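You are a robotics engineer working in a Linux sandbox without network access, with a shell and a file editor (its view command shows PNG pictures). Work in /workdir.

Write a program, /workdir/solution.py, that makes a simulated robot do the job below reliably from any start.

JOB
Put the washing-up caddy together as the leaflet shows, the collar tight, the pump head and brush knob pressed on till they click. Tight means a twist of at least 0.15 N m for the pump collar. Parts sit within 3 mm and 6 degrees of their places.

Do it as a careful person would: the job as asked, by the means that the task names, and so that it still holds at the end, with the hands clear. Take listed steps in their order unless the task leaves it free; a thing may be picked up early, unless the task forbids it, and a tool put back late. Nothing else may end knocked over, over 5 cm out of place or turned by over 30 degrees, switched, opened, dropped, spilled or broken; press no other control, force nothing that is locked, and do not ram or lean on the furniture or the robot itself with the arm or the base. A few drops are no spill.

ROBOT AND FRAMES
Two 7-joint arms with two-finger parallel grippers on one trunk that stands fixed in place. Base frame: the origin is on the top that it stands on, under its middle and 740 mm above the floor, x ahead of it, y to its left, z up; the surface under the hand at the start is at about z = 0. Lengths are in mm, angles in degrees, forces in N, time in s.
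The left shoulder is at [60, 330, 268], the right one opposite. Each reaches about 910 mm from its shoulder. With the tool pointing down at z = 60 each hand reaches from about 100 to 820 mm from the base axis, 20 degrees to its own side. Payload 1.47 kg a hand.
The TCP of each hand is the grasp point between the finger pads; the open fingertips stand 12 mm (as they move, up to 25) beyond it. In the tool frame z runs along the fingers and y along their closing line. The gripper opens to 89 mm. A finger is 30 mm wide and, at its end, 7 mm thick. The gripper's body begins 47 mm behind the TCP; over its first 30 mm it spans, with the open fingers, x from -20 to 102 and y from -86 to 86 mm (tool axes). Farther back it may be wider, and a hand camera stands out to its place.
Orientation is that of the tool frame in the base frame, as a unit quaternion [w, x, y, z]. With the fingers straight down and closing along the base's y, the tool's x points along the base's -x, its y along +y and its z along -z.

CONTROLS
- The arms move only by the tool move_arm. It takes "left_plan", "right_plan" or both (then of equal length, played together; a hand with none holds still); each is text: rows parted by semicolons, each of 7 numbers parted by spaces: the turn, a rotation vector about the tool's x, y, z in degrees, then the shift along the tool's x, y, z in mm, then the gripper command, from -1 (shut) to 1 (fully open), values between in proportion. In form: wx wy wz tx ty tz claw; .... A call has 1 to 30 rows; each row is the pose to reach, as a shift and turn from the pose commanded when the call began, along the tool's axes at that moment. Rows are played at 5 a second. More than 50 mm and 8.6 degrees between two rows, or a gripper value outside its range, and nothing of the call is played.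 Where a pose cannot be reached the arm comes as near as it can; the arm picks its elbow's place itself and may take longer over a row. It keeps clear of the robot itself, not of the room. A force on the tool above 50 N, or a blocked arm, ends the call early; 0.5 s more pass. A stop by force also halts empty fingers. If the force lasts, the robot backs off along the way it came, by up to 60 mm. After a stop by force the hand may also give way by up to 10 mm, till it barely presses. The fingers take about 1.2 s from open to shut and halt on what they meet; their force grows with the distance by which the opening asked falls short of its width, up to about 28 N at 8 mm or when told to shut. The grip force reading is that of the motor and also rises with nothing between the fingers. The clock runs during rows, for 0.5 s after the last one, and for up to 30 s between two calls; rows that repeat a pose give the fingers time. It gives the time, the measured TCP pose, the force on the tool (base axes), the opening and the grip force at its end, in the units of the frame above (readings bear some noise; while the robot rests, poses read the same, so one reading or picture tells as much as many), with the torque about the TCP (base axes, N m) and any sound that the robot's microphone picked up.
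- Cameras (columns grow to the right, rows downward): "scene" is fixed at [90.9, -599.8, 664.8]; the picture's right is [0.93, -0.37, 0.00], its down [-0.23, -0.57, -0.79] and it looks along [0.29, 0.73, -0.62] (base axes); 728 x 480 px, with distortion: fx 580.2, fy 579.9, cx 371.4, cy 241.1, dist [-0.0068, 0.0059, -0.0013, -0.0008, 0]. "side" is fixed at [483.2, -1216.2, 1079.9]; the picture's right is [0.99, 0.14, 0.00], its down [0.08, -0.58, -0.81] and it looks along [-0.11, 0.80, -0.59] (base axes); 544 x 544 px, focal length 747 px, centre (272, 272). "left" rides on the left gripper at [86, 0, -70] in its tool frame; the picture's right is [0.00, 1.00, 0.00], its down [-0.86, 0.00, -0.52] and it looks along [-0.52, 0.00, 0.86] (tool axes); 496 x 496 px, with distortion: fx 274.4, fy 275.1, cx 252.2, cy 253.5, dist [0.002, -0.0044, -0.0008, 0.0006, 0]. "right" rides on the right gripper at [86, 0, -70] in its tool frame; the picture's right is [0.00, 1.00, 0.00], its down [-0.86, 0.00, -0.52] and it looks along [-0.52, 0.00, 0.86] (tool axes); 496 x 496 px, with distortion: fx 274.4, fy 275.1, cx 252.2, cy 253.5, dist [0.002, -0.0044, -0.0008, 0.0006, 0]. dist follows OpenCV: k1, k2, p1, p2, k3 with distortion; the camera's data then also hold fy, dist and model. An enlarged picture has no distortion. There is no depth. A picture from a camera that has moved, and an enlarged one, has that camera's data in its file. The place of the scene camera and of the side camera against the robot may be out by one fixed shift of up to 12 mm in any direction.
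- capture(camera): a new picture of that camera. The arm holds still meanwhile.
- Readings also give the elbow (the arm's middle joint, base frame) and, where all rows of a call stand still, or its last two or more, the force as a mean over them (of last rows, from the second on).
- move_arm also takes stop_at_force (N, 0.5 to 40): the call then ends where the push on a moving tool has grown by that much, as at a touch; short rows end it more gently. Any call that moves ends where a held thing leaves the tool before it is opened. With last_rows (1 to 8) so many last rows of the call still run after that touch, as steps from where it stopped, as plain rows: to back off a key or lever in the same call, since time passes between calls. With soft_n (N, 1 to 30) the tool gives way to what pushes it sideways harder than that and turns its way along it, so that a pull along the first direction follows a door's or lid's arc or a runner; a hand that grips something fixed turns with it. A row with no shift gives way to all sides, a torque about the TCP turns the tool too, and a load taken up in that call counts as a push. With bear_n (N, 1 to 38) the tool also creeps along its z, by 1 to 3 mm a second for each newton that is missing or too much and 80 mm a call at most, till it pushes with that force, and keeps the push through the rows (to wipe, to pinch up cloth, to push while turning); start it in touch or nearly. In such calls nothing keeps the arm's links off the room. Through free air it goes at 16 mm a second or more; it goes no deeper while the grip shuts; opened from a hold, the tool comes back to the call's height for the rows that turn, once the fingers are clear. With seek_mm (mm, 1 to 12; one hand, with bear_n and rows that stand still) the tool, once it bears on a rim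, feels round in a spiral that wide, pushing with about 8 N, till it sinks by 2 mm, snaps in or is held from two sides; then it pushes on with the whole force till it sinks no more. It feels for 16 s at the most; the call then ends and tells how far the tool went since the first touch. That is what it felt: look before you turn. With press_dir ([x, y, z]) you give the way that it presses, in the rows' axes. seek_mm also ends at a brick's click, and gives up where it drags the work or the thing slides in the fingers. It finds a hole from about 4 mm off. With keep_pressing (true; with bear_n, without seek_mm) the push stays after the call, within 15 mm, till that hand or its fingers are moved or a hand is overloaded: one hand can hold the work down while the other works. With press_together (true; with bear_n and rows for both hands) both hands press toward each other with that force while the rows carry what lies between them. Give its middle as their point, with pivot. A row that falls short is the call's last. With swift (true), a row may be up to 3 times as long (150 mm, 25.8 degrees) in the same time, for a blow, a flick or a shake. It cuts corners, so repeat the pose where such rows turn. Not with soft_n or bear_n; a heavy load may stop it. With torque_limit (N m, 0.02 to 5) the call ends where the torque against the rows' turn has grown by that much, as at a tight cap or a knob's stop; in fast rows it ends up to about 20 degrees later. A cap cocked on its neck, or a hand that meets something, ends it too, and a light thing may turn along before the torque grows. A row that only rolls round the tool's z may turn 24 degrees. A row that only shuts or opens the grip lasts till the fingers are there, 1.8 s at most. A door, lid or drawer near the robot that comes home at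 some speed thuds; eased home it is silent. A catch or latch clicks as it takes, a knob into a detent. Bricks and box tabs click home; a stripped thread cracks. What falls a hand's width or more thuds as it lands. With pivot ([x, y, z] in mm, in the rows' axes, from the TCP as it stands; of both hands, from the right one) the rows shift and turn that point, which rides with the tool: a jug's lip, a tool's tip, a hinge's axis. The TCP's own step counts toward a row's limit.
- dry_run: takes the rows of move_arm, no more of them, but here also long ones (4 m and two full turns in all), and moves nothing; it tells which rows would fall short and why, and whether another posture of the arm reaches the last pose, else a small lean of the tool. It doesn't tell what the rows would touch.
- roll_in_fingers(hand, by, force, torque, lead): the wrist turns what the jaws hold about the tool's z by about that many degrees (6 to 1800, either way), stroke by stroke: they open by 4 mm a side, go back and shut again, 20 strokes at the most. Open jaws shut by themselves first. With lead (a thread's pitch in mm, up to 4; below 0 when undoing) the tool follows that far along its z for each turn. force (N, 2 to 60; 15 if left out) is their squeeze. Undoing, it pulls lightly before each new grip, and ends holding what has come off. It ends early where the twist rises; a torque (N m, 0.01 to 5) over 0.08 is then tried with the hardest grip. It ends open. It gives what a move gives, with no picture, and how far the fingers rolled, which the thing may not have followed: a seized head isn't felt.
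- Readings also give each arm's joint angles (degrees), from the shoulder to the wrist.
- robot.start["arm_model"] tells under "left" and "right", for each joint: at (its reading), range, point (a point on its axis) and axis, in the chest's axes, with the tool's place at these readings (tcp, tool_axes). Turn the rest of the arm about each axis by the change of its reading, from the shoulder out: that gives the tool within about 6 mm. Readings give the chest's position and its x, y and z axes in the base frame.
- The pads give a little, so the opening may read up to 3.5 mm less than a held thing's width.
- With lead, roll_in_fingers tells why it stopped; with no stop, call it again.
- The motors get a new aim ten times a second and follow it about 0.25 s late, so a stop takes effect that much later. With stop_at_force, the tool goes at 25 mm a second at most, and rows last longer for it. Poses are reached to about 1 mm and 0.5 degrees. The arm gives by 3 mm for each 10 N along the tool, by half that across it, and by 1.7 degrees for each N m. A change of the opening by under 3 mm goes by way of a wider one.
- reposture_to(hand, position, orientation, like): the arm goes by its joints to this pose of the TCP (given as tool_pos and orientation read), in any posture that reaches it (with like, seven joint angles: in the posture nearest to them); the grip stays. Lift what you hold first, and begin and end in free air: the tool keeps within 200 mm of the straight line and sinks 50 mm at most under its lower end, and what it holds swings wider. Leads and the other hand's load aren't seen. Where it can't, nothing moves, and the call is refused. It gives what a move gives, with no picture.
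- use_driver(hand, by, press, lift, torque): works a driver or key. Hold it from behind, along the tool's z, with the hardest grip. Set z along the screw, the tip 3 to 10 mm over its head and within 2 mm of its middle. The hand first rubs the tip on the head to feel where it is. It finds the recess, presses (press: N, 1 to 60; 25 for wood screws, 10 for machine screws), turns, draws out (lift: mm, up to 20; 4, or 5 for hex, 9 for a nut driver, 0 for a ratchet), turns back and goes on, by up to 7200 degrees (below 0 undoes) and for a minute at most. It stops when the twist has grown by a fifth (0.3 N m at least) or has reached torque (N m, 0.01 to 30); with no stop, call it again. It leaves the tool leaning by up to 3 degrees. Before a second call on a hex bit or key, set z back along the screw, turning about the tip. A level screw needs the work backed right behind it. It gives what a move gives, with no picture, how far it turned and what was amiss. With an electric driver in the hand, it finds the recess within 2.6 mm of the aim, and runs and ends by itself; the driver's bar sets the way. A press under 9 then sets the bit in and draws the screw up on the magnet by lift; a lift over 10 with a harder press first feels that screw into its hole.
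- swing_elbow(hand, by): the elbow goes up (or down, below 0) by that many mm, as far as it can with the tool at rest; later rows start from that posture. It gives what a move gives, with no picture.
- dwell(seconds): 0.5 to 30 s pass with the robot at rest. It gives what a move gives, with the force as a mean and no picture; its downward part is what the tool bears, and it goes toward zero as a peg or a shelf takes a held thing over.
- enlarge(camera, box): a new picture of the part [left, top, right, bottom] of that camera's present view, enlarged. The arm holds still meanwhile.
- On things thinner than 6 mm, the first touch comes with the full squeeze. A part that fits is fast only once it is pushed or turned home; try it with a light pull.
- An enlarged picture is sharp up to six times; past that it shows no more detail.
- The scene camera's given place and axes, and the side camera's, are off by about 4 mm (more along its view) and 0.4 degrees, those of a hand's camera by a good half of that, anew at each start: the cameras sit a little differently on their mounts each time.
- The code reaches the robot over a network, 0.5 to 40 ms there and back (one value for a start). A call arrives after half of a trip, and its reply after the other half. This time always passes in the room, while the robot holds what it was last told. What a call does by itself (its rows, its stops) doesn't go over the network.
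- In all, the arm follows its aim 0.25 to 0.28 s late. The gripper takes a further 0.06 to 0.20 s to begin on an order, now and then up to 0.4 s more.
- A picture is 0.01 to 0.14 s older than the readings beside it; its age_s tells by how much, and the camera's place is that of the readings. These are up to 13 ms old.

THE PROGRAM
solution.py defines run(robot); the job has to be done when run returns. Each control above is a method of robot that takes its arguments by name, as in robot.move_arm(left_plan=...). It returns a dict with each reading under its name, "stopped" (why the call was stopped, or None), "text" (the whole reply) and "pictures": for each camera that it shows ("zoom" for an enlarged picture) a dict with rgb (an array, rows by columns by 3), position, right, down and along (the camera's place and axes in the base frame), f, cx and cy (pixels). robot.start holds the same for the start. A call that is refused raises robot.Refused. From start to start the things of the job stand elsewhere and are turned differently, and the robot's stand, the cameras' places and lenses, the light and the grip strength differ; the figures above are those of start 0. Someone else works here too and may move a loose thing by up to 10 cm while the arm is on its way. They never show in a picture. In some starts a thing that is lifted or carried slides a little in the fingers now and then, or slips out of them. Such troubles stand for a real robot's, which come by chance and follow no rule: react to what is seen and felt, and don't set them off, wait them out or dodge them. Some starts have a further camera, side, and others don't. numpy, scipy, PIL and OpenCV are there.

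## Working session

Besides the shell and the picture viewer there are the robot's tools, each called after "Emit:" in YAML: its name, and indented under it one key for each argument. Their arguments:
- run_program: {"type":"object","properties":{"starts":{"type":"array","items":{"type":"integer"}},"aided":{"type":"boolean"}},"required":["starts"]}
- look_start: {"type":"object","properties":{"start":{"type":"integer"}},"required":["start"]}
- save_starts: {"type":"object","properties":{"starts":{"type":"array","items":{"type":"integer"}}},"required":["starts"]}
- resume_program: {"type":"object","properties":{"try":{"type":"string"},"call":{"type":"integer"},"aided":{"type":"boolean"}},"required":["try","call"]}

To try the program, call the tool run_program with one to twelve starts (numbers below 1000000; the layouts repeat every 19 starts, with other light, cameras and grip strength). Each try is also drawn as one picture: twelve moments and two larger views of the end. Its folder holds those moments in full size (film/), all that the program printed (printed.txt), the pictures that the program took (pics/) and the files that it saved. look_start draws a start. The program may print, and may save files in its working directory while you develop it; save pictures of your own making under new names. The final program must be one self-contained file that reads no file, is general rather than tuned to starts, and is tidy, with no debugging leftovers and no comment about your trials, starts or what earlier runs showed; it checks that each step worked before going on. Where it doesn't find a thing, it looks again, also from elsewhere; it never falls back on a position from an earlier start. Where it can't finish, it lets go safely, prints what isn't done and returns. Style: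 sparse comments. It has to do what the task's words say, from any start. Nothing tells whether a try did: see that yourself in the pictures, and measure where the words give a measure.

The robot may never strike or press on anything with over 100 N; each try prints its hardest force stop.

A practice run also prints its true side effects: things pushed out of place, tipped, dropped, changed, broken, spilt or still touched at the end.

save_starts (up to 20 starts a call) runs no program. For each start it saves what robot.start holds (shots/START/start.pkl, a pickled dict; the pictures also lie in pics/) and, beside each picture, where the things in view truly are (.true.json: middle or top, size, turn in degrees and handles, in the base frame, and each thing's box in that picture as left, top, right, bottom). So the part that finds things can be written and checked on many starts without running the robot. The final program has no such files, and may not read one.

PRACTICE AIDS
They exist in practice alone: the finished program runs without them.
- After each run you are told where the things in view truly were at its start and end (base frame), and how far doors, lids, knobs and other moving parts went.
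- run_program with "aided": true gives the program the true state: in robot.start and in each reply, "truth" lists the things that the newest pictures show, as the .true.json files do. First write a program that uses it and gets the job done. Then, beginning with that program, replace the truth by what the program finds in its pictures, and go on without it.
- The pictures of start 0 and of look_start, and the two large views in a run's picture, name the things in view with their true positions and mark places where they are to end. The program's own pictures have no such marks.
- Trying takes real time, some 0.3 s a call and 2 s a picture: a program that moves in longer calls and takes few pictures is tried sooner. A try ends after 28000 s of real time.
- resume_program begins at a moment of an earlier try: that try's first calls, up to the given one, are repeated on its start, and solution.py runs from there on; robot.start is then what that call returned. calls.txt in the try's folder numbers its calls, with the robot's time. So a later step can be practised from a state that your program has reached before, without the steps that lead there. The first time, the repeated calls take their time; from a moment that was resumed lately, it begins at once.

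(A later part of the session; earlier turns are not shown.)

```bash
cd /workdir; cat src/50_vision.py src/55_scene.py
```

```text
# ---------------------------------------------------------------- pictures

CHANNELS = np.array([[0.33, 0.33, 0.33], [1.2, -1.2, 0], [0, 1.2, -1.2]], np.float32)


def sample(image, pixels, border=cv2.BORDER_CONSTANT):
    return cv2.remap(image, pixels.astype(np.float32), None, cv2.INTER_LINEAR, borderMode=border)


def octave(pixels):
    return 2 ** (round(2 * np.log2(max(pixels, 1))) / 2)


class View:
    """A picture from a hand's camera, and the parts of the robot that stood in its way."""

    def __init__(self, picture, arm, blinds):
        self.rgb, self.f, self.centre = picture['rgb'], picture['f'], np.array([picture['cx'], picture['cy']])
        self.given = pose(picture['position'], orthonormal(np.transpose([picture[k] for k in ('right', 'down', 'along')])))
        self.arm, self.blinds = arm, blinds

    @property
    def pose(self):
        return self.arm.offset @ self.given @ self.arm.mount

    @property
    def eye(self):
        return self.pose[:3, 3]

    def project(self, points):
        T = self.pose
        seen = (points - T[:3, 3]) @ T[:3, :3]
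        return seen[..., :2] / np.maximum(seen[..., 2:], 1) * self.f + self.centre, seen[..., 2]

    def normals(self, points, directions):
        along = unit(self.project(points + 0.01 * directions)[0] - self.project(points)[0])
        return along[:, ::-1] * [1, -1]

    def frames(self, points, margin=2):
        pixels, depth = self.project(points)
        return (depth > 30) & (pixels > margin).all(-1) & (pixels < np.array(self.rgb.shape[1::-1]) - 1 - margin).all(-1)

    def shows(self, points, others):
        """Which of the points are in the picture and hidden neither by the robot nor by the other things."""
        shown = self.frames(points)
        if shown.any():
            shown[shown] = ~self.blinds.hides(self.eye, points[shown])
        for other in others:
            eye, local = apply(inv(other.pose), self.eye), apply(inv(other.pose), points)
            near = shown & (length(cross(unit(local - eye), other.mesh.middle - eye)) < other.mesh.radius)
            if near.any():
                shown[near] = ~other.mesh.hides(eye, local[near])
        return shown

    def contour(self, thing, T, count, others):
        points, directions = thing.mesh.contour(apply(inv(T), self.eye), count)
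        shown = self.shows(apply(T, points), others)
        return points[shown], directions[shown]

    @functools.lru_cache(24)
    def smooth(self, pixels):
        return cv2.GaussianBlur(self.rgb.astype(np.float32), (0, 0), 0.6 * pixels)

    @functools.lru_cache(60)
    def grain(self, pixels):
        """Edges within that distance, as the cosine and sine of twice their normal's angle; and a plane of ones."""
        fine = max(1.0, pixels / 2)
        image = np.log(self.smooth(fine) + 20) @ CHANNELS.T
        dx, dy = (cv2.Sobel(image, -1, *way, scale=fine / 4) for way in ((1, 0), (0, 1)))
        tensor = np.dstack([(dx * dx - dy * dy).sum(2), 2 * (dx * dy).sum(2), (dx * dx + dy * dy).sum(2)])
        tensor = cv2.GaussianBlur(tensor, (0, 0), 0.7 * pixels)
        tensor[..., :2] /= tensor[..., 2:] + 0.09 ** 2
        tensor[..., 2] = 1
        return tensor

    def colours(self):
        logs = np.log(self.smooth(1.5) + 4)
        return np.dstack([logs[..., 0] - logs[..., 1], logs[..., 1] - logs[..., 2], logs.mean(2)])

    @functools.lru_cache(40)
    def tinted(self, tint):
        """How many pixels away the tint is: log red/green, log green/blue, their spread, least and most log brightness."""
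        colours = self.colours() - self.arm.table_colour
        near = length(colours[..., :2] - tint[:2]) < tint[2]
        near &= (colours[..., 2] > tint[3]) & (colours[..., 2] < tint[4])
        return cv2.distanceTransform(1 - near.astype(np.uint8), cv2.DIST_L2, 3)

    def edges(self, points, directions, reach):
        """The picture's edges within reach of these: their pixels, normals and weights."""
        pixels, depth = self.project(points)
        normals = self.normals(points, directions)
        span = reach * self.f / np.median(depth)
        step = max(0.7, span / 8)
        count = max(3, int(np.ceil(span / step))) + 1
        across = np.arange(-count - 1, count + 2)
        along = np.array([-1.5, 0, 1.5]) * max(step, 1)
        grid = (pixels[:, None, None] + normals[:, None, None] * (across * step)[:, None, None]
                + (normals[:, ::-1] * [1, -1])[:, None, None] * along[:, None])
        profile = sample(self.smooth(octave(step)), grid.reshape(len(points), -1, 2), cv2.BORDER_REPLICATE)
        profile = profile.reshape(len(points), -1, 3, 3).mean(2)
        slope = length((profile[:, 2:] - profile[:, :-2]) @ CHANNELS.T) / (profile.mean((1, 2))[:, None] + 25)
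        a, b, c = slope[:, :-2], slope[:, 1:-1], slope[:, 2:]
        peak = (b >= a) & (b > c)
        offset = across[2:-2] + np.where(peak, 0.5 * (a - c) / np.minimum(a - 2 * b + c, -1e-9), 0)
        strength = peak * b / (b + 0.12)
        best = np.arange(len(points)), np.argmax(strength * np.exp(-0.5 * (offset / (0.6 * count)) ** 2), 1)
        return pixels + normals * (offset[best] * step)[:, None], normals, strength[best]


def doubled(normals):
    return np.stack([normals[:, 0] ** 2 - normals[:, 1] ** 2, 2 * normals[:, 0] * normals[:, 1]], 1)


# ---------------------------------------------------------------- fitting shapes to pictures

FREE = np.diag(1 / np.array([8, 8, 8, 15, 15, 15]) ** 2)
RESTING = np.diag(1 / np.array([8, 8, 0.05, 0.1, 0.1, 15]) ** 2)


def refine(thing, T, views, others, stiffness=FREE, reach=3.0):
    """The pose near T at which the thing's edges lie best on the pictures' edges."""
    middle = apply(T, thing.mesh.middle)
    start, change = T, np.zeros(6)
    for now in np.maximum(reach * np.array([1, 0.8, 0.6, 0.45, 0.3, 0.2, 0.15]), 0.6):
        rows = []
        for view in views:
            points, directions = view.contour(thing, T, 160, others)
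            if len(points) < 5:
                continue
            points, directions = apply(T, points), directions @ T[:3, :3].T
            found, normals, weight = view.edges(points, directions, now)
            pixels, depth = view.project(points)
            push = np.c_[normals, -np.sum(normals * (pixels - view.centre), 1) / view.f] @ view.pose[:3, :3].T
            rows.append(np.c_[push, np.radians(cross(points - middle, push)),
                              np.sum((found - pixels) * normals, 1) * depth / view.f, weight,
                              np.maximum(now / 5, 0.5 * depth / view.f)])
        if not rows:
            break
        rows = np.vstack(rows)
        J, (miss, weight, noise) = rows[:, :6], rows[:, 6:].T
        trust = weight / (4 * noise) ** 2
        for _ in range(4):
            step = np.linalg.solve(J.T @ (J * trust[:, None]) + stiffness, J.T @ (trust * miss) - stiffness @ change)
            trust = weight / ((4 * noise) ** 2 + 16 * (miss - J @ step) ** 2)
        change = change + step
        T = pose(middle + change[:3], from_rotvec(change[3:])) @ shifted(start, -middle)
    return T


def agreement(thing, T, views, others):
    """How well the thing's edges at T show in the pictures, from 0 to 1."""
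    total = count = 0
    for view in views:
        points, directions = view.contour(thing, T, 120, others)
        if len(points):
            points, directions = apply(T, points), directions @ T[:3, :3].T
            pixels, depth = view.project(points)
            grain = sample(view.grain(octave(0.6 * view.f / np.median(depth))), pixels[None])[0]
            total += np.sum(grain[:, :2] * doubled(view.normals(points, directions)))
            count += len(points)
    return total / (count + 10)


def match(thing, views, shapes, spots, step, others):
    """A rough agreement for each of the poses (shapes), shifted to each of the spots, which lie near each other."""
    sums = np.zeros((len(shapes), len(spots), 2), np.float32)
    centre = spots.mean(0)
    middles = spots + apply(shapes[0], thing.mesh.middle)
    close, small = np.ptp(spots, axis=0).max() < 12 * step, thing.mesh.radius < 70
    for view in views:
        scale = view.f / max(np.median(view.project(middles)[1]), 100)
        if small and not close:
            shown = view.shows(middles, others)
        else:
            shown = view.frames(middles, -(1.0 if close else 0.3) * thing.mesh.radius * scale)
        if not shown.any():
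            continue
        grain, camera = view.grain(octave(0.6 * step * scale)), view.pose
        lens = np.array([[view.f, 0, view.centre[0]], [0, view.f, view.centre[1]], Z]) @ camera[:3, :3].T
        shifts = (lens @ (spots[shown] - centre).T).astype(np.float32)
        for k, T in enumerate(shifted(shapes, centre)):
            if close:
                points, directions = view.contour(thing, T, 60 if small else 120, others)
            else:
                points, directions = thing.mesh.contour(apply(inv(T), camera[:3, 3]), 44 if small else 70)
            if not len(points):
                continue
            points, directions = apply(T, points), directions @ T[:3, :3].T
            u, v, w = shifts[:, :, None] + (lens @ (points - camera[:3, 3]).T).astype(np.float32)[:, None]
            found = cv2.remap(grain, u / np.abs(w), v / np.abs(w), cv2.INTER_NEAREST)
            weights = np.zeros((len(points), 3, 2), np.float32)
            weights[:, :2, 0], weights[:, 2, 1] = doubled(view.normals(points, directions)), 1
            sums[k, shown] += found.reshape(len(found), -1) @ weights.reshape(-1, 2)
    return sums[..., 0] / (sums[..., 1] + 25)


def best_fits(thing, views, others, guesses, stiffness, reach, count):
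    """Refines the best few of the scored poses, unlike ones and four a place at most; gives them scored anew."""
    chosen, corners = [], thing.mesh.vertices[::7]
    for _, T in sorted(guesses, key=lambda guess: -guess[0]):
        apart = [np.abs(apply(thing.nearest_twin(other, T) - T, corners)).max() for other in chosen]
        beside = sum(length(apply(other - T, thing.mesh.middle)) < thing.mesh.radius for other in chosen)
        if min(apart, default=np.inf) > 2 * reach and beside < 4:
            chosen.append(T)
            if len(chosen) == count:
                break
    fits = [refine(thing, T, views, others, stiffness, reach) for T in chosen]
    return sorted([(agreement(thing, T, views, others), T) for T in fits], key=lambda fit: -fit[0])


def peaks(scores, shapes, spots, count=30):
    flat = np.argsort(scores, axis=None)[-count:]
    return [(scores[k, i], shifted(shapes[k], spots[i])) for k, i in zip(*np.unravel_index(flat, scores.shape))]


def track(thing, T, views, others, offsets, step, turns=(np.eye(4),), stiffness=FREE):
    """The score and pose of a thing that is near T, give or take the offsets and turns."""
    shapes = np.array(turns) @ T
    guesses = peaks(match(thing, views, shapes, offsets, step, others), shapes, offsets, 200)
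    return best_fits(thing, views, others, [(1, T)] + guesses, stiffness, 1.2 * step, 4)[0]


def calibrate(arms, base, views, others):
    """Corrects the hand cameras' places so that their pictures of the base agree; gives the mean miss that is left."""
    start, sightings = base.pose, []
    for view in views:
        score, T = track(base, start, [view], others, lattice(*3 * [steps(7, 1.75)]), 1.75)
        if score > 0.35:
            points, directions = view.contour(base, T, 400, others)
            sightings.append((view, points, *view.edges(apply(T, points), directions @ T[:3, :3].T, 0.5)))
    if any(sum(seen[0].arm is arm for seen in sightings) < 2 for arm in arms):
        return np.inf
    spread = np.r_[50, 50, 50, np.tile([2, 2, 4, 0.4, 0.4, 0.4, 0.6, 0.6, 0.6, 0.05, 0.05, 0.05], len(arms))]

    def misses(x):
        base.pose = start @ pose([x[0], x[1], 0], rot(Z, x[2]))
        for arm, (shift, twist, offset, lean) in zip(arms, x[3:].reshape(-1, 4, 3)):
            arm.mount = pose(shift, from_rotvec(twist))
            arm.offset = shifted(about(start[:3, 3], from_rotvec(lean)), offset)
        parts = []
        for view, points, found, normals, weight in sightings:
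            pixels, depth = view.project(apply(base.pose, points))
            parts.append(dot(found - pixels, normals) * depth / view.f * weight)
        return np.concatenate(parts)

    def residuals(x, trust):
        return np.r_[misses(x) * trust, x / spread]

    x, trust = np.zeros(len(spread)), 1.0
    for noise in (1.0, 0.3, 0.2):
        x = least_squares(residuals, x, x_scale=spread, args=(trust,), max_nfev=6).x
        trust = 1 / np.hypot(noise, misses(x)) / 4
    return np.abs(misses(x)).mean()


# ---------------------------------------------------------------- what is on the table

TABLE = np.array([[40, -640], [640, 640]])
TOP = box([-400, -900, -200], [1200, 900, 0])
STAND = (rod([0, 0, 0], [-110, 0, 900], 25) + drum(50, 0, 45) + box([-95, -30, 0], [70, 30, 112])
         + box([-400, 730, 0], [1200, 900, 1200]) + box([-400, -900, 0], [1200, -730, 1200]))


def tint_share(tint, views, points, within, others):
    """Of the views that show each point, the share in which the tint is within that distance of it."""
    near = np.zeros((len(views), len(points)), bool)
    for view, row in zip(views, near):
        framed = view.frames(points)
        pixels, depth = view.project(points[framed])
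        columns, rows = np.round(pixels).astype(int).T
        row[framed] = view.tinted(tint)[rows, columns] * depth / view.f <= within
    share = near.any(0).astype(float)
    some = np.flatnonzero(share)
    shown = np.array([view.shows(points[some], others) for view in views])
    share[some] = (shown & near[:, some]).sum(0) / np.maximum(shown.sum(0), 1)
    return share


def spun(thing, ups, step):
    """Orientations with each of the directions up, at all headings that look different."""
    yaw_step = min(30, np.degrees(1.4 * step / thing.mesh.radius))
    turns = []
    for up in unit(ups):
        span = (thing.period or 1) if abs(up[2]) > 0.999 else 360
        turns.append(rot(Z, np.linspace(0, span, int(np.ceil(span / yaw_step)), endpoint=False)) @ align(up, Z))
    return np.concatenate(turns)


def all_ups(thing, step):
    """Directions in the thing's frame, that many degrees apart, less those that look the same."""
    ups = []
    for tilt in np.arange(0, 180.1, step):
        count = int(thing.period * np.sin(np.radians(tilt)) / step) + 1
        ups += list(rot(Z, np.linspace(0, thing.period, count, endpoint=False)) @ rot(Y, tilt) @ Z)
    return ups


def standing(thing, turns):
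    """Poses with these orientations, the mark over the origin and the lowest point level with it."""
    low = (turns[:, 2] @ thing.mesh.vertices.T).min(1)
    return pose(-(turns @ thing.mark) * [1, 1, 0] - low[:, None] * Z, turns)


class Scene:
    def __init__(self):
        self.base, self.leaflet, *self.packings = self.fixtures = make_fixtures()
        self.parts = make_parts(self.base)
        self.cloths = Solids()

    def others(self, thing=None):
        return [other for other in (*self.fixtures, *self.parts)
                if other.sure and other is not thing and (self.base.sure or not getattr(other, 'fitted', False))]

    def solids(self, *but):
        return joined(other.solids.at(other.pose) for other in self.others() if other not in but)

    def ceiling(self, *but):
        """The room that things may take up whose places are not known."""
        unknown = [2 * thing.mesh.radius for thing in (*self.fixtures, *self.parts) if not thing.sure and thing not in but]
        solids = box([0, -900, 0], [900, 900, min(35 + max(unknown), 150)]) if unknown else Solids()
        if self.leaflet.sure:
            return solids + box([self.leaflet.pose[0, 3] + 96, -900, 0], [1200, 900, 1200])
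        return solids + box([420, -900, 0], [1200, 900, 280]) + box([630, -900, 0], [1200, 900, 1200])

    def put(self, thing, T):
        """Notes where a thing is; the base takes the fitted parts along."""
        if thing is self.base:
            for part in self.parts:
                if part.fitted:
                    part.pose = T @ inv(thing.pose) @ part.pose
        thing.pose, thing.sure = T, True

    def fit(self, part):
        seat = self.base.pose @ part.seat
        part.pose, part.fitted = pose([*apply(part.pose, part.mark)[:2], seat[2, 3] - part.thread], seat[:3, :3]), True

    def seat(self, part):
        """Where a part is to go, given how its parent stands."""
        T = self.base.pose @ part.seat
        if part.parent is not self.base:
            T[:2, 3] = part.parent.pose[:2, 3]
        return T

    def level(self, xy, thing):
        """The height of what a thing would stand on."""
        level = np.zeros(len(xy))
        for support in (self.base, *self.packings):
            if support.sure and isinstance(thing, Part):
                solids = support.solids.at(support.pose)
                for frame, half in zip(solids.frames, solids.half):
                    inside = np.abs(apply(inv(frame), np.c_[xy, level])[:, :2]) < half[:2] + 1
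                    level = np.maximum(level, inside.all(1) * (frame[2, 3] + half[2]))
        return level

    def scan(self, thing, views, area, any_way=False):
        """Scored poses in an area for a thing that rests as it mostly does, or that lies any way; best first."""
        others = self.others(thing)
        step = np.clip(thing.mesh.radius / 14, 3.0, 9.0) * (1.3 if any_way else 1)
        xy = lattice(*[np.arange(low, high, step) for low, high in np.transpose(area)])
        floor = np.c_[xy, self.level(xy, thing)]
        if any_way:
            groups = [(up, (-6, 0, 7)) for up in all_ups(thing, 22.5)]
        else:
            groups = [(up, (sink,)) for up, sink in thing.rests]
        guesses = []
        for up, sinks in groups:
            shapes = standing(thing, spun(thing, [up], step))
            if thing is self.leaflet:
                shapes = shapes[shapes[:, 0, 1] > 0.9]
            spots = np.vstack([floor - sink * Z for sink in sinks])
            if thing.tint:
                spots = spots[tint_share(thing.tint, views, spots + apply(shapes[0], thing.mark)[2] * Z, 7, others) > 0.6]
            tiles = np.floor((spots[:, :2] - area[0]) / (40 * step)) @ [1, 1000]
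            for tile in np.unique(tiles):
                some = spots[tiles == tile]
                guesses += peaks(match(thing, views, shapes, some, step, others), shapes, some)
        taken = self.solids(thing, self.base, *self.packings)
        guesses = sorted(guesses, key=lambda guess: -guess[0])[:600]
        if guesses:
            free = thing.solids.at(np.array([T for _, T in guesses])).clearance(taken, 0) > -6
            guesses = list(itertools.compress(guesses, free))
        return best_fits(thing, views, others, guesses, FREE if any_way else RESTING, step, 9)

    def on_seat(self, part, views):
        """The scored pose of a part that is in its seat or partly so."""
        seat = self.seat(part)
        offsets = lattice(steps(2, 1), steps(2, 1), [0])
        leans = from_rotvec(lattice(steps(2, 2), steps(2, 2), [0]))
        turns = about(seat[:3, 3], rot(Z, steps(180, 10)) if part.period == 360 else leans)
        return max((track(part, shifted(seat, lift * Z), views, self.others(part), offsets, 1.7, turns)
                    for lift in np.arange(-part.thread, min(part.entry, 30) + 2, 3)), key=lambda fit: fit[0])

    def candidates(self, thing, views, area, any_way=False):
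        fits = self.scan(thing, views, area, any_way)
        if isinstance(thing, Part) and not any_way and self.base.sure and getattr(thing.parent, 'fitted', True):
            xy = self.seat(thing)[:2, 3]
            if (xy > area[0] - 10).all() and (xy < area[1] + 10).all():
                fits.append(self.on_seat(thing, views))
        return sorted(fits, key=lambda fit: -fit[0])

    def find_cloths(self, views):
        """Boxes round the garments, in two layers."""
        step, self.cloths = 8, Solids()
        axes = [np.arange(low, high, step) for low, high in ((0, 700), (-800, 800))]
        for tint, (z, top) in itertools.product(CLOTHS, ((12, 30), (42, 72))):
            points = lattice(*axes, [z])
            filled = tint_share(tint, views, points, 2, self.others()).reshape(len(axes[0]), -1) > 0.8
            labels, count = ndimage.label(ndimage.binary_opening(filled))
            for label in range(1, count + 1):
                cells = points[labels.ravel() == label]
                if len(cells) > 20:
                    frame = turn(Z, heading(np.linalg.svd(cells - cells.mean(0), full_matrices=False)[2][0]))
                    cells = apply(inv(frame), cells)
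                    for piece in np.array_split(cells[np.argsort(cells[:, 0])], 3):
                        self.cloths += box([*piece.min(0)[:2] - 3, 0], [*piece.max(0)[:2] + 3, top], 8).at(frame)
```

```bash
cd /workdir; cat src/60_arm.py src/65_plan.py
```

```text
# ---------------------------------------------------------------- arms

MARGIN = 14.0
JOINT_EFFORT = np.array([1, 1, 1, 1, 0.7, 0.7, 0.4])
JOINT_REACH = np.radians([650, 650, 450, 550, 300, 300, 140])
Grasp = collections.namedtuple('Grasp', 'tool width cost firm')


class Trouble(Exception):
    """A step that did not work; the part is looked for and taken up anew."""


class Arm:
    def __init__(self, rig, hand):
        self.rig, self.hand = rig, hand
        start = rig.reading
        self.chain = Chain(start['arm_model'][hand], pose(start['chest position'], np.transpose(start['chest axes'])))
        self.links = link_solids(self.chain)
        self.column = (drum(64, 0, 14) + drum(50, 0, 300)).at(pose(self.chain.shoulder * [1, 1, 0]))
        self.side = np.sign(self.chain.shoulder[1])
        self.aim, self.asked = self.tool, self.width
        self.part = self.grasp = self.held_width = self.firm = self.table_colour = None
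        self.lens = start['pictures'][hand]
        self.pixels = len(self.lens['rgb'])
        self.mount = self.offset = np.eye(4)
        self.refused = self.shunned = np.zeros((0, 7))
        postures = self.chain.postures(pose([320, 500 * self.side, 380], rot(Z, -60 * self.side) @ DOWN))
        self.home = postures[np.argmin(self.strain(postures))]

    def read(self, name):
        return np.array(self.rig.reading[f'{self.hand}_{name}'], float)

    @property
    def tool(self):
        return pose(self.read('tool_pos'), Rotation.from_quat(np.roll(self.read('orientation'), -1)).as_matrix())

    @property
    def joints(self):
        return self.read('joint angles')

    @property
    def width(self):
        return float(self.read('width'))

    @property
    def other(self):
        return next(arm for arm in self.rig.arms if arm is not self)

    def load(self):
        """The hand with what it holds, in the tool frame."""
        return hand_solids(self.width) + (self.part.solids.at(self.grasp) if self.part else Solids())

    def body(self, q=None, load=None):
        links = self.chain.links(self.joints if q is None else q)
        hand = (self.load() if load is None else load).at(links[6] @ self.chain.tool)
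        return hand + joined(solids.at(links[i]) for i, solids in self.links.items())

    def blinds(self):
        return self.body(load=Solids()) + hand_solids(self.width).at(self.tool) + self.column

    def clearance(self, q, obstacles, load=None):
        """How far the arm keeps from the obstacles; from itself, any gap counts as ample."""
        load = self.load() if load is None else load
        links = self.chain.links(q)
        tool = links[6] @ self.chain.tool
        own = [load.at(inv(links[i]) @ tool).clearance(self.links[i], 1) for i in (1, 3, 4)]
        wrist = self.links[4].at(links[4]) + self.links[5].at(links[5])
        own.append(wrist.at(inv(links[1])).clearance(self.links[1], 1))
        free = np.minimum(self.body(q, load).clearance(obstacles), (load.at(tool) + wrist).clearance(self.column))
        return np.where(np.min(own, 0) > 0, free, -1)

    def allowed(self, q):
        """Which postures are unlike those that the robot would not take."""
        return (np.abs(q[:, None] - self.refused).max(2) > 4).all(1)

    def strain(self, q):
        """How awkward postures are: near a joint's end, twisted, or with the elbow low."""
        elbow = apply(self.chain.links(q)[2], [self.chain.elbow])[..., 0, :]
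        twist = np.abs(q[..., [0, 2, 4]])
        return (3 * np.maximum(25 - self.chain.margin(q), 0) + 0.2 * (565 - elbow[..., 2])
                + twist @ [0, 0.25, 0.1] + np.maximum(twist - [90, 55, 75], 0) @ [0.3, 0.5, 1.0])

    def effort(self, q):
        return length((q - self.joints) * JOINT_EFFORT)

    def bother(self, T):
        """A quick guess at how awkward a tool pose is."""
        outward = unit((T[:3, 3] - self.chain.shoulder) * [1, 1, 0])
        return (0.3 * max(angle(T[:3, 0], outward) - 105, 0) + 0.02 * angle(T[:3, 0], self.tool[:3, 0])
                + 0.1 * angle(T[:3, 2], outward - 2 * Z) + self.rig.whim())

    def posture(self, T, obstacles, load=None, margin=MARGIN, then=()):
        """The easiest free posture for T, from which the tool can go straight on to other poses; and its cost."""
        if load is not None and load.at(T).clearance(obstacles) < margin:
            return None, np.inf
        postures = self.chain.postures(T)
        postures = postures[(self.chain.margin(postures) > 6) & self.allowed(postures)]
        if not len(postures):
            return None, np.inf
        cost = (self.strain(postures) + 0.25 * self.effort(postures) + 2 * self.rig.whim()
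                + 100 * (np.abs(postures[:, None] - self.shunned).max(2) < 25).sum(1))
        order = np.argsort(cost)
        for some in (order[:4], order[4::4]):
            if len(some):
                good = self.clearance(postures[some], obstacles, load) >= margin
                for further in then:
                    if good.any():
                        q = self.chain.follow(postures[some], further)
                        good &= (self.chain.margin(q) > 5) & (np.abs(q - postures[some]).max(1) < 50)
                        good &= self.clearance(q, obstacles, Solids()) >= MARGIN
                if good.any():
                    return postures[some[good][0]], cost[some[good][0]]
        return None, np.inf

    def stations(self, ends, obstacles, scatter):
        """Free postures that a way between two others might go through."""
        tools, random = self.chain.forward(ends), self.rig.random
        lifts = [[up * Z - back * T[:3, 2] for T in tools]
                 for up, back in ((25, 0), (50, 0), (85, 0), (130, 0), (200, 0), (300, 0), (0, 50), (60, 110))]
        if self.clearance(ends, obstacles).min() < MARGIN + 1.5:
            lifts += [2 * [rot(Z, a) @ [35, 0, 25]] for a in range(0, 360, 45)]
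        lifted = self.chain.follow(np.tile(ends, (len(lifts), 1)), shifted(tools, np.array(lifts)).reshape(-1, 4, 4))
        known = np.vstack([lifted, self.home])
        blends = random.uniform(size=(60, 7))
        mixed = random.choice(known, 60) * blends + random.choice(known, 60) * (1 - blends)
        stations = np.vstack([known, mixed + random.normal(0, scatter, mixed.shape)])
        x, _, z = self.chain.forward(stations)[:, :3, 3].T
        stations = stations[(self.chain.margin(stations) > 4) & (x > -150) & (z < 700)]
        return stations[self.clearance(stations, obstacles) >= MARGIN]

    def passable(self, a, b, obstacles, room_a, room_b):
        """Whether the straight line of the joints is free; near its ends, the room that is there will do."""
        travel = np.abs(b - a) @ JOINT_REACH
        share = np.linspace(0, 1, int(travel / 18) + 2)
        needed = np.minimum(np.minimum(room_a + 0.1 * travel * share, room_b + 0.1 * travel * (1 - share)), MARGIN)
        q = a + share[:, None] * (b - a)
        return self.allowed(q[1:]).all() and all((self.clearance(q[some], obstacles) >= needed[some]).all()
                                                 for some in (slice(len(q) // 16, None, len(q) // 8 + 1), slice(None)))

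    def route(self, goal, obstacles):
        """Postures to go through, in straight lines of the joints, on a short free way to the goal."""
        ends = np.array([self.joints, goal])
        for scatter in (12, 25, 35, 45):
            nodes = np.vstack([ends, self.stations(ends, obstacles, scatter)])
            room = np.r_[self.clearance(ends, obstacles) - 1.5, np.full(len(nodes) - 2, MARGIN)]
            cost, checked = length((nodes[:, None] - nodes) * JOINT_EFFORT) + 6, set()
            for _ in range(250):
                distance, before = dijkstra(cost, indices=1, return_predecessors=True)
                if distance[0] > 1e5:
                    break
                way = [0]
                while way[-1] != 1:
                    way.append(before[way[-1]])
                for i, j in set(zip(way, way[1:])) - checked:
                    if not self.passable(nodes[i], nodes[j], obstacles, room[i], room[j]):
                        cost[i, j] = cost[j, i] = 1e6
                        break
                    checked.add((i, j))
                else:
                    return nodes[way]
        return None

    def reposture(self, q, T):
        """Goes straight by the joints to q, which reaches T; what the robot refuses is tried in halves."""
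        try:
            reply = self.call(T, 'reposture_to', hand=self.hand, position=T[:3, 3].tolist(), like=q.tolist(),
                              orientation=np.roll(Rotation.from_matrix(T[:3, :3]).as_quat(), 1).tolist())
        except self.rig.robot.Refused as refusal:
            note('refused', self.hand, q.round(), refusal)
            if self.effort(q) > 15:
                half = (self.joints + q) / 2
                return self.reposture(half, self.chain.forward(half)) and self.reposture(q, T)
            self.refused = np.vstack([self.refused, q])
            return False
        if reply['stopped']:
            raise Trouble(f'the {self.hand} arm was stopped on its way: {reply["stopped"]}')
        return np.abs(self.joints - q).max() < 20

    def travel(self, goal, T=None):
        """Goes to a posture, ending exactly at T if that is given. Tells whether it got there."""
        for _ in range(3):
            way = self.route(goal, self.rig.obstacles(self))
            if way is None:
                break
            stops = [a + share * (b - a) for a, b in zip(way, way[1:])
                     for share in np.linspace(0, 1, int(np.max(np.abs(b - a) * JOINT_EFFORT) / 45) + 2)[1:]]
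            for q in stops:
                if not self.reposture(q, T if q is stops[-1] and T is not None else self.chain.forward(q)):
                    break
            if self.stands_like(goal):
                return True
        return False

    def stands_like(self, q):
        now, then = self.chain.links(self.joints), self.chain.links(q)
        return gap(now[3], then[3])[1] < 20 and np.less(gap(self.tool, then[6] @ self.chain.tool), (12, 4)).all()

    @property
    def parked(self):
        return self.effort(self.home) < 12

    def park(self):
        if not (self.parked or self.part or self.travel(self.home)):
            if not (self.other.travel(self.other.home) and self.travel(self.home)):
                raise Trouble(f'the {self.hand} arm finds no way back')

    def call(self, goal, control, **arguments):
        """Calls a control and keeps track of the commanded pose, round which the tool lands with some scatter."""
        reply = self.rig.call(control, **arguments)
        tool = self.tool
        if "row's line" in str(reply['stopped']):
            run = (goal - self.aim)[:3, 3]
            self.aim = between(self.aim, goal, np.clip((tool - self.aim)[:3, 3] @ run / (run @ run + 1e-9), 0, 1))
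        elif reply['stopped'] or goal is None:
            self.aim = tool
        elif length(self.read('force')) > 3.5:
            self.aim = goal
        else:
            self.aim = tool if np.greater(gap(tool, goal), (5, 1.5)).any() else between(goal, tool, 0.08)
        if self.part and self.part.clicks and 'snap' in reply['text']:
            self.part.fast = True
        self.rig.check_holds()
        return reply

    def play(self, rows, **options):
        claw = np.clip(self.asked / 44.5 - 1, -1, 1)
        plan = '; '.join(' '.join(f'{x:.3f}' for x in (*row, claw)) for row in rows)
        goal = self.aim @ pose(rows[-1][3:], from_rotvec(rows[-1][:3]))
        return self.call(goal, 'move_arm', **{f'{self.hand}_plan': plan}, **options)

    def move(self, T, step=15.0, **options):
        """Goes straight to T in rows of that length."""
        change = inv(self.aim) @ T
        whole = np.concatenate([rotvec(change[:3, :3]), change[:3, 3]])
        count = int(max(length(whole[3:]) / step, length(whole[:3]) / min(step / 2, 8))) + 1
        return self.play(np.linspace(0, whole, min(count, 30) + 1)[1:], **options)

    def go(self, T, step=15.0, **options):
        reply = self.move(T, step, **options)
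        if gap(self.tool, T)[0] > 4 and not reply['stopped']:
            reply = self.move(T, 4, stop_at_force=6)
        if gap(self.tool, T)[0] > 6:
            raise Trouble(f'the {self.hand} hand stopped short: {reply["stopped"]}')

    def feel_to(self, T, step):
        """Goes to T where there is little room; nothing should be met on the way."""
        self.move(T, step, stop_at_force=5)
        if gap(self.aim, T)[0] > 2:
            raise Trouble(f'the {self.hand} hand met something on its way')

    def press(self, T, step, force):
        """Goes down to T or till the force is reached, and leaves no load on the tool."""
        if not self.move(T, step, stop_at_force=force)['stopped'] and self.tool[2, 3] - T[2, 3] > 1.5:
            self.move(shifted(T, (self.tool[2, 3] - T[2, 3] - 0.5) * Z), 3)

    def push(self, way, force):
        """Pushes down what has about that far to go."""
        self.press(shifted(self.aim, -(way + 0.6 * force) * Z), 2, force)

    def grip(self, opening):
        self.asked = opening
        if abs(self.width - opening) > 1.2:
            self.play([np.zeros(6)])

    def hold(self, part, grasp):
        self.part, self.grasp, self.held_width, self.firm = part, inv(grasp.tool), self.width, grasp.firm
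        part.fast = False

    @property
    def held(self):
        return Grasp(inv(self.grasp), self.held_width, 0, self.firm)

    def let_go(self, opening):
        """Open the fingers; gives the part that they held."""
        part, self.part = self.part, None
        part.pose = self.tool @ self.grasp
        self.grip(opening)
        return part

    def enlarge(self, low, high):
        reply = self.rig.call('enlarge', camera=self.hand, box=[int(round(x)) for x in (*low, *high)])
        return View(reply['pictures']['zoom'], self, self.blinds() + self.other.blinds() + STAND)

    def picture(self, centre, size):
        """A picture of a region of that size."""
        seen = apply(inv(self.tool @ CAMERA), centre)
        scale = self.lens['f'] / max(seen[2], 1)
        half = np.clip(size / 2 * scale, self.pixels / 12, self.pixels / 2)
        middle = np.clip(seen[:2] * scale + [self.lens['cx'], self.lens['cy']], half, self.pixels - half)
        return self.enlarge(middle - half, middle + half)

    def panorama(self):
        """Two pictures that cover the view down to the fingers."""
        return [self.enlarge(self.pixels * np.array([left, 0]), self.pixels * np.array([left + 0.6, 0.6]))
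                for left in (0, 0.4)]


# ---------------------------------------------------------------- choosing grasps

Reach = collections.namedtuple('Reach', 'arm grasp opening before posture cost')
STANDOFF, HOVER = 70.0, 14.0


def backed(T, by):
    """Tool poses drawn back along the fingers."""
    return T @ pose(-np.multiply.outer(by, Z))


@functools.lru_cache(None)
def grasps(part):
    """Ways to hold a part, best first, as the tool's pose in the part's frame; twins are left out."""
    found = []
    for rank, (width, a, b, closings) in enumerate([*part.holds, *part.handles]):
        line, tip, turns = np.linspace(a, b, 25), tip_reach(width), []
        for y in closings:
            z = unit(y[2] * y - Z + 1e-6 * X)
            turns.append(np.transpose([cross(y, z), y, z]) @ rot(Y, np.arange(-165, 181, 15)))
        places = lattice([0, -6, 6, -11, 11], [0], tip - np.array([-1, 1, 2.5, 4, 5.5, 7, 10, 14, 18]))
        tools = (pose(line[12], np.concatenate(turns))[:, None] @ pose(-places)).reshape(-1, 4, 4)
        touch = apply(inv(tools), line)
        on_pad = (np.abs(touch[..., 0]) < 14) & (touch[..., 2] < tip - 0.5) & (touch[..., 2] > tip - 32)
        span = length(line[0] - line[-1])
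        overlap = on_pad.mean(1) * span
        side, _, height = (touch * on_pad[..., None]).sum(1).T / np.maximum(on_pad.sum(1), 1)
        cost = (15 * rank + 0.7 * angle(tools[:, :3, 2], -Z) + 40 * np.maximum(1 - overlap / min(span, 20), 0)
                + 1.5 * np.abs(side) + 4 * np.maximum(7 - (tip - height), 0) + 0.3 * np.maximum(tip - height - 12, 0))
        good = np.flatnonzero((overlap > 5) & (tip - height > 2))
        good = good[finger_solids(round(width + 1.6)).at(backed(tools[good], -0.8)).clearance(part.solids, 1) > 0]
        good = good[palm_solids(round(width)).at(tools[good]).clearance(part.solids, 4) > 3]
        found += [Grasp(tools[k], width, cost[k], rank < len(part.holds)) for k in good]
    return sorted(found, key=lambda grasp: grasp.cost)


def way_in(tools, opening, obstacles):
    """The clearance of the open hand as it comes to each of these poses along its fingers."""
    way = backed(tools[:, None], np.array([0, 8, 20, 35, 50, STANDOFF]))
    return hand_solids(opening).at(way).clearance(obstacles, 10).min(1)


def way_out(load, T, obstacles, ways=(Z,), most=220):
    """The nearest pose at which the load is well clear, on the straight way from T that scrapes least."""
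    distances, ends = np.arange(0, most, 10), []
    for way in ways:
        poses = shifted(T, distances[:, None] * way)
        room = load.at(poses).clearance(obstacles, MARGIN + 4)
        end = np.argmax(room >= room.max() - 1)
        scraping = np.maximum(min(room[0], 2) - room[:end + 1], 0).sum()
        ends.append((distances[end] + 20 * scraping - 10 * room[end], poses[end]))
    return min(ends, key=lambda end: end[0])[1]


def cheapest(reaches):
    """The best of the first few; more are tried while all are costly."""
    best = None
    for count, reach in enumerate(filter(None, reaches), 1):
        best = min(best or reach, reach, key=lambda each: each.cost)
        if count >= 8 or best.cost < 14 + 6 * count:
            break
    return best


class Planner:
    """Finds ways to take a part up, to pass it from hand to hand and to set it down."""

    def __init__(self, rig, part, goals):
        self.arms, self.part, self.goals = rig.arms, part, goals
        frail = joined(other.solids.at(other.pose) for other in rig.scene.others(part) if getattr(other, 'clicks', False))
        self.things = TOP + STAND + rig.scene.solids(part) + frail.grown(2) + joined(arm.column for arm in self.arms)
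        self.cloths = rig.scene.cloths
        self.room = {arm: rig.obstacles(arm, parked=True, but=[part]) for arm in self.arms}

    def tools_at(self, places, grasp, upmost, margin):
        """The tool's poses for a grasp of the part at these places, where the shut hand has room."""
        tools = places @ grasp.tool
        tools = tools[tools[:, 2, 2] < upmost]
        return tools[hand_solids(grasp.width).at(tools).clearance(self.things, margin + 1) > margin]

    def taking(self, grasp):
        return self.tools_at(self.part.pose @ self.part.twins, grasp, -0.25, 1.2)

    def leaving(self, grasp):
        return self.tools_at(self.goals, grasp, 0.3, 2.0)

    def picks(self, grasp, arms):
        """The best way for each arm to take the part where it lies."""
        tools = self.taking(grasp)
        lying = self.part.solids.at(self.part.pose)
        options = []
        for play in (14, 7):
            opening = min(grasp.width + play, 89)
            free = tools[way_in(tools, opening, self.things + lying) > 1.2]
            over = hand_solids(opening).at(shifted(free, 7 * Z))
            costs = (14 - play + 4 * (8 - over.clearance(self.things, 8)) + np.minimum(40, 4 * (5 - over.clearance(self.cloths, 5)))
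                     + 0.2 * angle(free[:, :3, 2], -Z))
            options += [(cost, T, opening) for cost, T in zip(costs, free)]

        def reaches(arm):
            for cost, T, opening in sorted(options, key=lambda option: option[0] + arm.bother(option[1])):
                before = way_out(hand_solids(opening), backed(T, STANDOFF), self.things + self.cloths, [-T[:3, 2]], 60)
                q, strain = arm.posture(before, self.room[arm] + lying, hand_solids(opening), then=[T, shifted(T, 45 * Z)])
                if q is not None:
                    yield Reach(arm, grasp._replace(tool=inv(self.part.pose) @ T), opening, before, q, cost + 0.4 * strain)

        return list(filter(None, (cheapest(reaches(arm)) for arm in arms)))

    def placing(self, arm, grasp):
        """The best way for an arm to bring the part, held so, to one of the goals."""
        tools = self.leaving(grasp)
        opening = min(grasp.width + 10, 89)
        down = shifted(tools[:, None], np.arange(0, self.part.entry + 30, 10)[:, None] * Z)
        palm_room = palm_solids(round(grasp.width)).at(down).clearance(self.things, 12).min(1)
        finger_room = finger_solids(round(grasp.width)).at(down).clearance(self.things, 10).min(1)
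        room = np.min([way_in(tools, opening, self.things), palm_room, finger_room], 0)
        costs = 5 * np.maximum(7 - room, 0) + 3 * (12 - palm_room)
        load = hand_solids(grasp.width) + self.part.solids.at(inv(grasp.tool))

        def reaches():
            for cost, T in sorted(zip(costs[room > 2], tools[room > 2]), key=lambda option: option[0] + arm.bother(option[1])):
                before = way_out(load, shifted(T, (self.part.entry + HOVER) * Z), self.things + self.cloths)
                q, strain = arm.posture(before, self.room[arm], load, then=[T, backed(T, STANDOFF)])
                if q is not None:
                    yield Reach(arm, grasp._replace(tool=T), opening, before, q, cost + 0.4 * strain)

        return cheapest(reaches())

    def direct(self):
        """The best pick from which the same hand can go on to the goal."""
        best, least, tries = None, np.inf, 25
        for grasp in grasps(self.part):
            if grasp.cost + 35 > least or tries == 0:
                break
            if grasp.firm and len(self.taking(grasp)) and len(self.leaving(grasp)):
                tries -= best is not None
                for pick in self.picks(grasp, self.arms):
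                    placing = self.placing(pick.arm, grasp)
                    if placing and grasp.cost + pick.cost + placing.cost < least:
                        best, least = pick, grasp.cost + pick.cost + placing.cost
        return best

    def seconds(self):
        """Plain grasps that leave room at the goal, each with all its twins."""
        plain = [grasp for grasp in grasps(self.part) if grasp.firm and grasp.cost < 125 and grasp.tool[2, 2] < 0.1]
        plain = [grasp for grasp in plain if round(angle(grasp.tool[:3, 2], -Z)) % 30 == 0 and len(self.leaving(grasp))]
        return [(grasp, self.part.twins[::1 if self.part.period else 2] @ grasp.tool) for grasp in plain]

    def partners(self, held, most=np.inf):
        """Grasps for a second hand that keep clear of the one that holds the part, best first."""
        fingers = finger_solids(round(held.width)).at(held.tool)
        holder = hand_solids(held.width).at(held.tool)
        leaving = hand_solids(held.width + 14).at(backed(held.tool, np.arange(0, 60, 12)))
        for start in range(0, len(self.seconds), 40):
            some = self.seconds[start:start + 40]
            clear = {width: finger_solids(round(width)).at(np.array([tools for _, tools in some])).clearance(fingers, 3) > 1.8
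                     for width in {grasp.width for grasp, _ in some}}
            for k, (grasp, tools) in enumerate(some):
                if grasp.cost > most:
                    return
                tools, opening = tools[clear[grasp.width][k]], min(grasp.width + 14, 89)
                if len(tools):
                    tools = tools[way_in(tools, opening, holder) > 1.8]
                    tools = tools[leaving.at(inv(tools)[:, None]).clearance(hand_solids(grasp.width), 3).min(1) > 1.8]
                    for T in tools[np.argsort(-hand_solids(opening).at(backed(tools, 5)).clearance(holder))][:2]:
                        yield grasp._replace(tool=T)

    def indirect(self):
        """The best pick after which the part can be passed to the other hand."""
        firsts, found = [], []
        for grasp in grasps(self.part):
            slip = grasp.cost - 0.7 * angle(grasp.tool[:3, 2], -Z)
            tools = self.taking(grasp) if slip < 130 else ()
            if len(tools):
                firsts.append((slip + 0.8 * angle(tools[:, :3, 2], -Z).min(), grasp))
        for own, grasp in sorted(firsts, key=lambda first: first[0]):
            least = min([cost for cost, _ in found], default=300)
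            if own + 40 > least or len(found) >= 6:
                break
            partner = next(self.partners(grasp, least - own - 20), None)
            for pick in self.picks(grasp, self.arms) if partner else ():
                if self.placing(pick.arm.other, partner):
                    found.append((own + pick.cost + partner.cost, pick))
        return min(found, key=lambda option: option[0], default=(0, None))[1]

    def meeting(self, giver, held):
        """Where the hands can meet: the giver's posture there, and the way of the other hand to the part."""
        taker, load = giver.other, giver.load()
        for partner in itertools.islice((grasp for grasp in self.partners(held) if self.placing(taker, grasp)), 6):
            a, b = held.tool[:3, 2], partner.tool[:3, 2]
            across = unit(a - b)
            under = unit(cross(cross(across, a + b - 0.01 * held.tool[:3, 0]), across))
            upright = np.array([-giver.side * Y, -Z, giver.side * X]).T @ np.array([across, under, cross(across, under)])
            opening, meetings = min(partner.width + 14, 89), []
            for z, x, yaw, roll in itertools.product((190, 250, 320), (300, 230), (0, 25, -25), (0, 45, -45, 90, -90, 135, -135, 180)):
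                R = rot(Z, yaw) @ rot(Y, roll) @ upright
                T = pose([x, 0, z] - R @ self.part.mesh.middle, R)
                giving, taking = T @ held.tool, T @ partner.tool
                q, strain = giver.posture(giving, self.room[giver], load, then=[backed(giving, 60)])
                if q is not None:
                    before = backed(taking, STANDOFF)
                    p, more = taker.posture(before, self.room[taker] + giver.body(q), hand_solids(opening), then=[taking])
                    if p is not None:
                        meetings.append((q, Reach(taker, partner, opening, before, p, strain + more + 0.3 * z)))
                        if len(meetings) == 4:
                            break
            if meetings:
                return min(meetings, key=lambda meeting: meeting[1].cost)
        return None, None
```

```bash
cd /workdir; cat src/70_rig.py
```

```text
# ---------------------------------------------------------------- looking for things

SEEN, PLAIN = 0.36, 0.48
SURVEYS = ([(320, 500, -60), (290, 260, -10), (360, 20, 20)],
           [(430, 440, 0), (250, 430, -120), (300, 150, -90), (250, 60, -170), (440, 150, -30)])


class Lost(Exception):
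    """A thing that the job needs is nowhere to be seen."""


def square(centre, half):
    return np.array([centre[:2] - half, centre[:2] + half])


def outer_points(thing, T):
    vertices = thing.mesh.vertices
    return apply(T, vertices[np.linspace(0, len(vertices) - 1, 40).astype(int)])


class Rig:
    """The robot, and what it knows of the table."""

    def __init__(self, robot):
        self.robot, self.reading, self.scene = robot, robot.start, Scene()
        self.random, self.calibrated = np.random.default_rng(0), False
        self.setbacks = self.doubts = 0
        self.arms = [Arm(self, hand) for hand in HANDS]

    def whim(self):
        """A chance cost, so that what has failed is not simply done the same way again."""
        return self.random.uniform(0, 8 * min(self.setbacks, 4))

    def call(self, control, **arguments):
        reply = getattr(self.robot, control)(**arguments)
        if 'left_tool_pos' in reply:
            self.reading = reply
        return reply

    def check_holds(self):
        for arm in self.arms:
            if arm.part and arm.width < arm.held_width / 2:
                part, arm.part = arm.part, None
                part.pose = arm.tool @ arm.grasp
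                raise Trouble(f'the {part.name} slipped out of the fingers')

    def obstacles(self, arm, parked=False, but=()):
        but = [*but, *(each.part for each in self.arms)]
        return (TOP + STAND + self.scene.solids(*but) + self.scene.cloths + self.scene.ceiling(*but)
                + arm.other.column + arm.other.body(arm.other.home if parked else None).grown(10))

    def free_arms(self, point):
        return sorted((arm for arm in self.arms if not arm.part), key=lambda arm: -arm.side * point[1])

    def look(self, arm, points, targets, apart=(), elevation=55, distance=200, spare=Solids()):
        """Brings a camera to where it sees the points, from another side than the given places do."""
        centre, obstacles = (points.min(0) + points.max(0)) / 2, self.obstacles(arm) + spare
        blinds = arm.other.blinds() + arm.column + STAND + self.scene.solids(*targets) + self.scene.cloths
        tools, costs, now = [], [], arm.tool[:3, 3]
        _, spread, axes = np.linalg.svd((points - points.mean(0))[:, :2], full_matrices=False)
        edge_on = axes[0] * (spread[1] < 0.1 * spread[0])
        for azimuth, high in itertools.product(range(0, 360, 20), (25, 35, 45, 57, 70, 82)):
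            out = rot(Z, azimuth) @ rot(Y, -high) @ X
            cost = (250 * blinds.hides(centre + distance * out, points).mean() + abs(high - elevation) + 120 * abs(out[:2] @ edge_on)
                    + sum(2.5 * max(65 - angle(out, eye - centre), 0) for eye in apart))
            for further, roll in itertools.product((0, 60, 130), (0, 50, -50)):
                R = rot(out, roll) @ rot(Z, azimuth + 180) @ DOWN @ rot(Y, high - 70)
                T = pose(centre + (distance + further) * out - R @ CAMERA[:3, 3], R)
                crossing = max(arm.side * (arm.other.tool[1, 3] - T[1, 3]), 0)
                tools.append(T)
                costs.append(cost + 0.2 * further + 0.08 * abs(roll) + 0.06 * length(T[:3, 3] - now) + crossing + arm.bother(T))
        free = arm.load().at(np.array(tools)).clearance(obstacles, MARGIN + 1) > MARGIN

        def postures():
            options = []
            for k in filter(free.__getitem__, np.argsort(costs)):
                if len(options) >= 12 or len(options) >= 2 and costs[k] + 20 > options[0][0]:
                    yield options.pop(0)[1]
                q, strain = arm.posture(tools[k], obstacles)
                if q is not None:
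                    options = sorted(options + [(costs[k] + 0.35 * strain, q)], key=lambda option: option[0])
            yield from (q for _, q in options)

        return any(arm.travel(q) for q in itertools.islice(postures(), 6))

    def inspect(self, points, size, targets, count=2, arms=None, **where):
        """Pictures of the points from different sides."""
        centre, views = (points.min(0) + points.max(0)) / 2, []
        for arm in arms or self.free_arms(centre):
            arm.other.park()
            while len(views) < count and self.look(arm, points, targets, [view.eye for view in views], **where):
                views.append(arm.picture(centre, size))
            if len(views) == count:
                break
        return views

    def survey(self, places):
        views = []
        for arm in self.free_arms(Y):
            arm.other.park()
            for x, y, yaw in places:
                q, _ = arm.posture(pose([x, y * arm.side, 385], rot(Z, yaw * arm.side) @ DOWN), self.obstacles(arm))
                if q is not None and arm.travel(q):
                    views += arm.panorama()
            if arm.table_colour is None:
                colours = [view.colours()[::8, ::8].reshape(-1, 3) for view in views if view.arm is arm]
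                arm.table_colour = np.median(np.vstack(colours), 0)
        return views

    def confirm(self, thing, T):
        """Takes a close look at a place, and notes how the thing lies if it is there."""
        scene, size = self.scene, 2 * thing.mesh.radius + 50
        views = self.inspect(outer_points(thing, T), size, [thing], distance=max(200, size))
        area = square(apply(T, thing.mark), 16)
        fits = scene.candidates(thing, views, area)
        if isinstance(thing, Part):
            loose = [refine(thing, T, views, scene.others(thing)) for _, T in fits[:2]]
            loose = [(agreement(thing, T, views, scene.others(thing)), T) for T in loose]
            fits += [(score - 0.04, T) for score, T in loose + scene.scan(thing, views, area, any_way=True)]
        score, T = max(fits, key=lambda fit: fit[0], default=(0, None))
        note('confirm', thing, score, T, views=views)
        if score > SEEN:
            scene.put(thing, T)
        return thing.sure

    def search(self, thing, views, area, trust=np.inf):
        """Looks for a thing in these pictures, and goes to see the likeliest places unless one scores over trust."""
        tried = []
        for any_way in (False, True)[:1 + isinstance(thing, Part)]:
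            fits = self.scene.candidates(thing, views, area, any_way)
            for score, T in fits:
                middle = apply(T, thing.mesh.middle)
                if score < 0.25 or len(tried) >= 2 + 2 * any_way:
                    break
                if all(length(middle - other) > 20 for other in tried):
                    tried.append(middle)
                    note('search', thing, score, T)
                    if score > trust and not any_way:
                        self.scene.put(thing, T)
                    if thing.sure or self.confirm(thing, T):
                        return True
        return False

    def locate(self, thing):
        """Finds a thing anew: near where it last was, else on the whole table."""
        thing.sure = False
        if thing.pose is not None:
            centre = thing.middle * [1, 1, 0] + 20 * Z
            around = centre + lattice(steps(90, 45), steps(90, 45), [20])
            views = self.inspect(around, 330 + thing.mesh.radius, [], elevation=75, distance=300)
            if self.search(thing, views, square(centre, 150)):
                return
        if not any(self.search(thing, self.survey(places), TABLE) for places in SURVEYS[::-1]):
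            raise Lost(f'the {thing.name} is not to be found')

    def calibrate(self, survey):
        base = self.scene.base
        for _ in range(3):
            views = [view for view in survey if view.frames(outer_points(base, base.pose)).mean() > 0.7]
            for arm in self.arms:
                views += self.inspect(outer_points(base, base.pose), 260, [base], 3, [arm], distance=230)
            miss = calibrate(self.arms, base, views, self.scene.others(base))
            note('calibrated', base, miss, base.pose, views=views)
            if miss < 0.5:
                self.calibrated = True
                return
            survey = []
            self.locate(base)
        raise Lost('the pictures of the base do not agree')

    def take_stock(self):
        """Finds everything on the table."""
        scene = self.scene
        for arm in self.arms:
            arm.move(shifted(arm.tool, max(370 - arm.tool[2, 3], 0) * Z), 30)
            arm.grip(89)
        views = self.survey(SURVEYS[0])
        for thing in (scene.leaflet, scene.base, *scene.packings, *scene.parts):
            areas = [TABLE]
            if thing is scene.leaflet:
                areas = [TABLE * [0, 0.6] + [[420, 0], [720, 0]]]
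            elif thing in scene.parts[4:]:
                areas.insert(0, square(scene.packings[1].middle, 130))
            if not thing.sure and not any(self.search(thing, views, area, PLAIN) for area in areas):
                self.locate(thing)
            if thing is scene.base and not self.calibrated:
                self.calibrate(views)
        scene.find_cloths(views)
```

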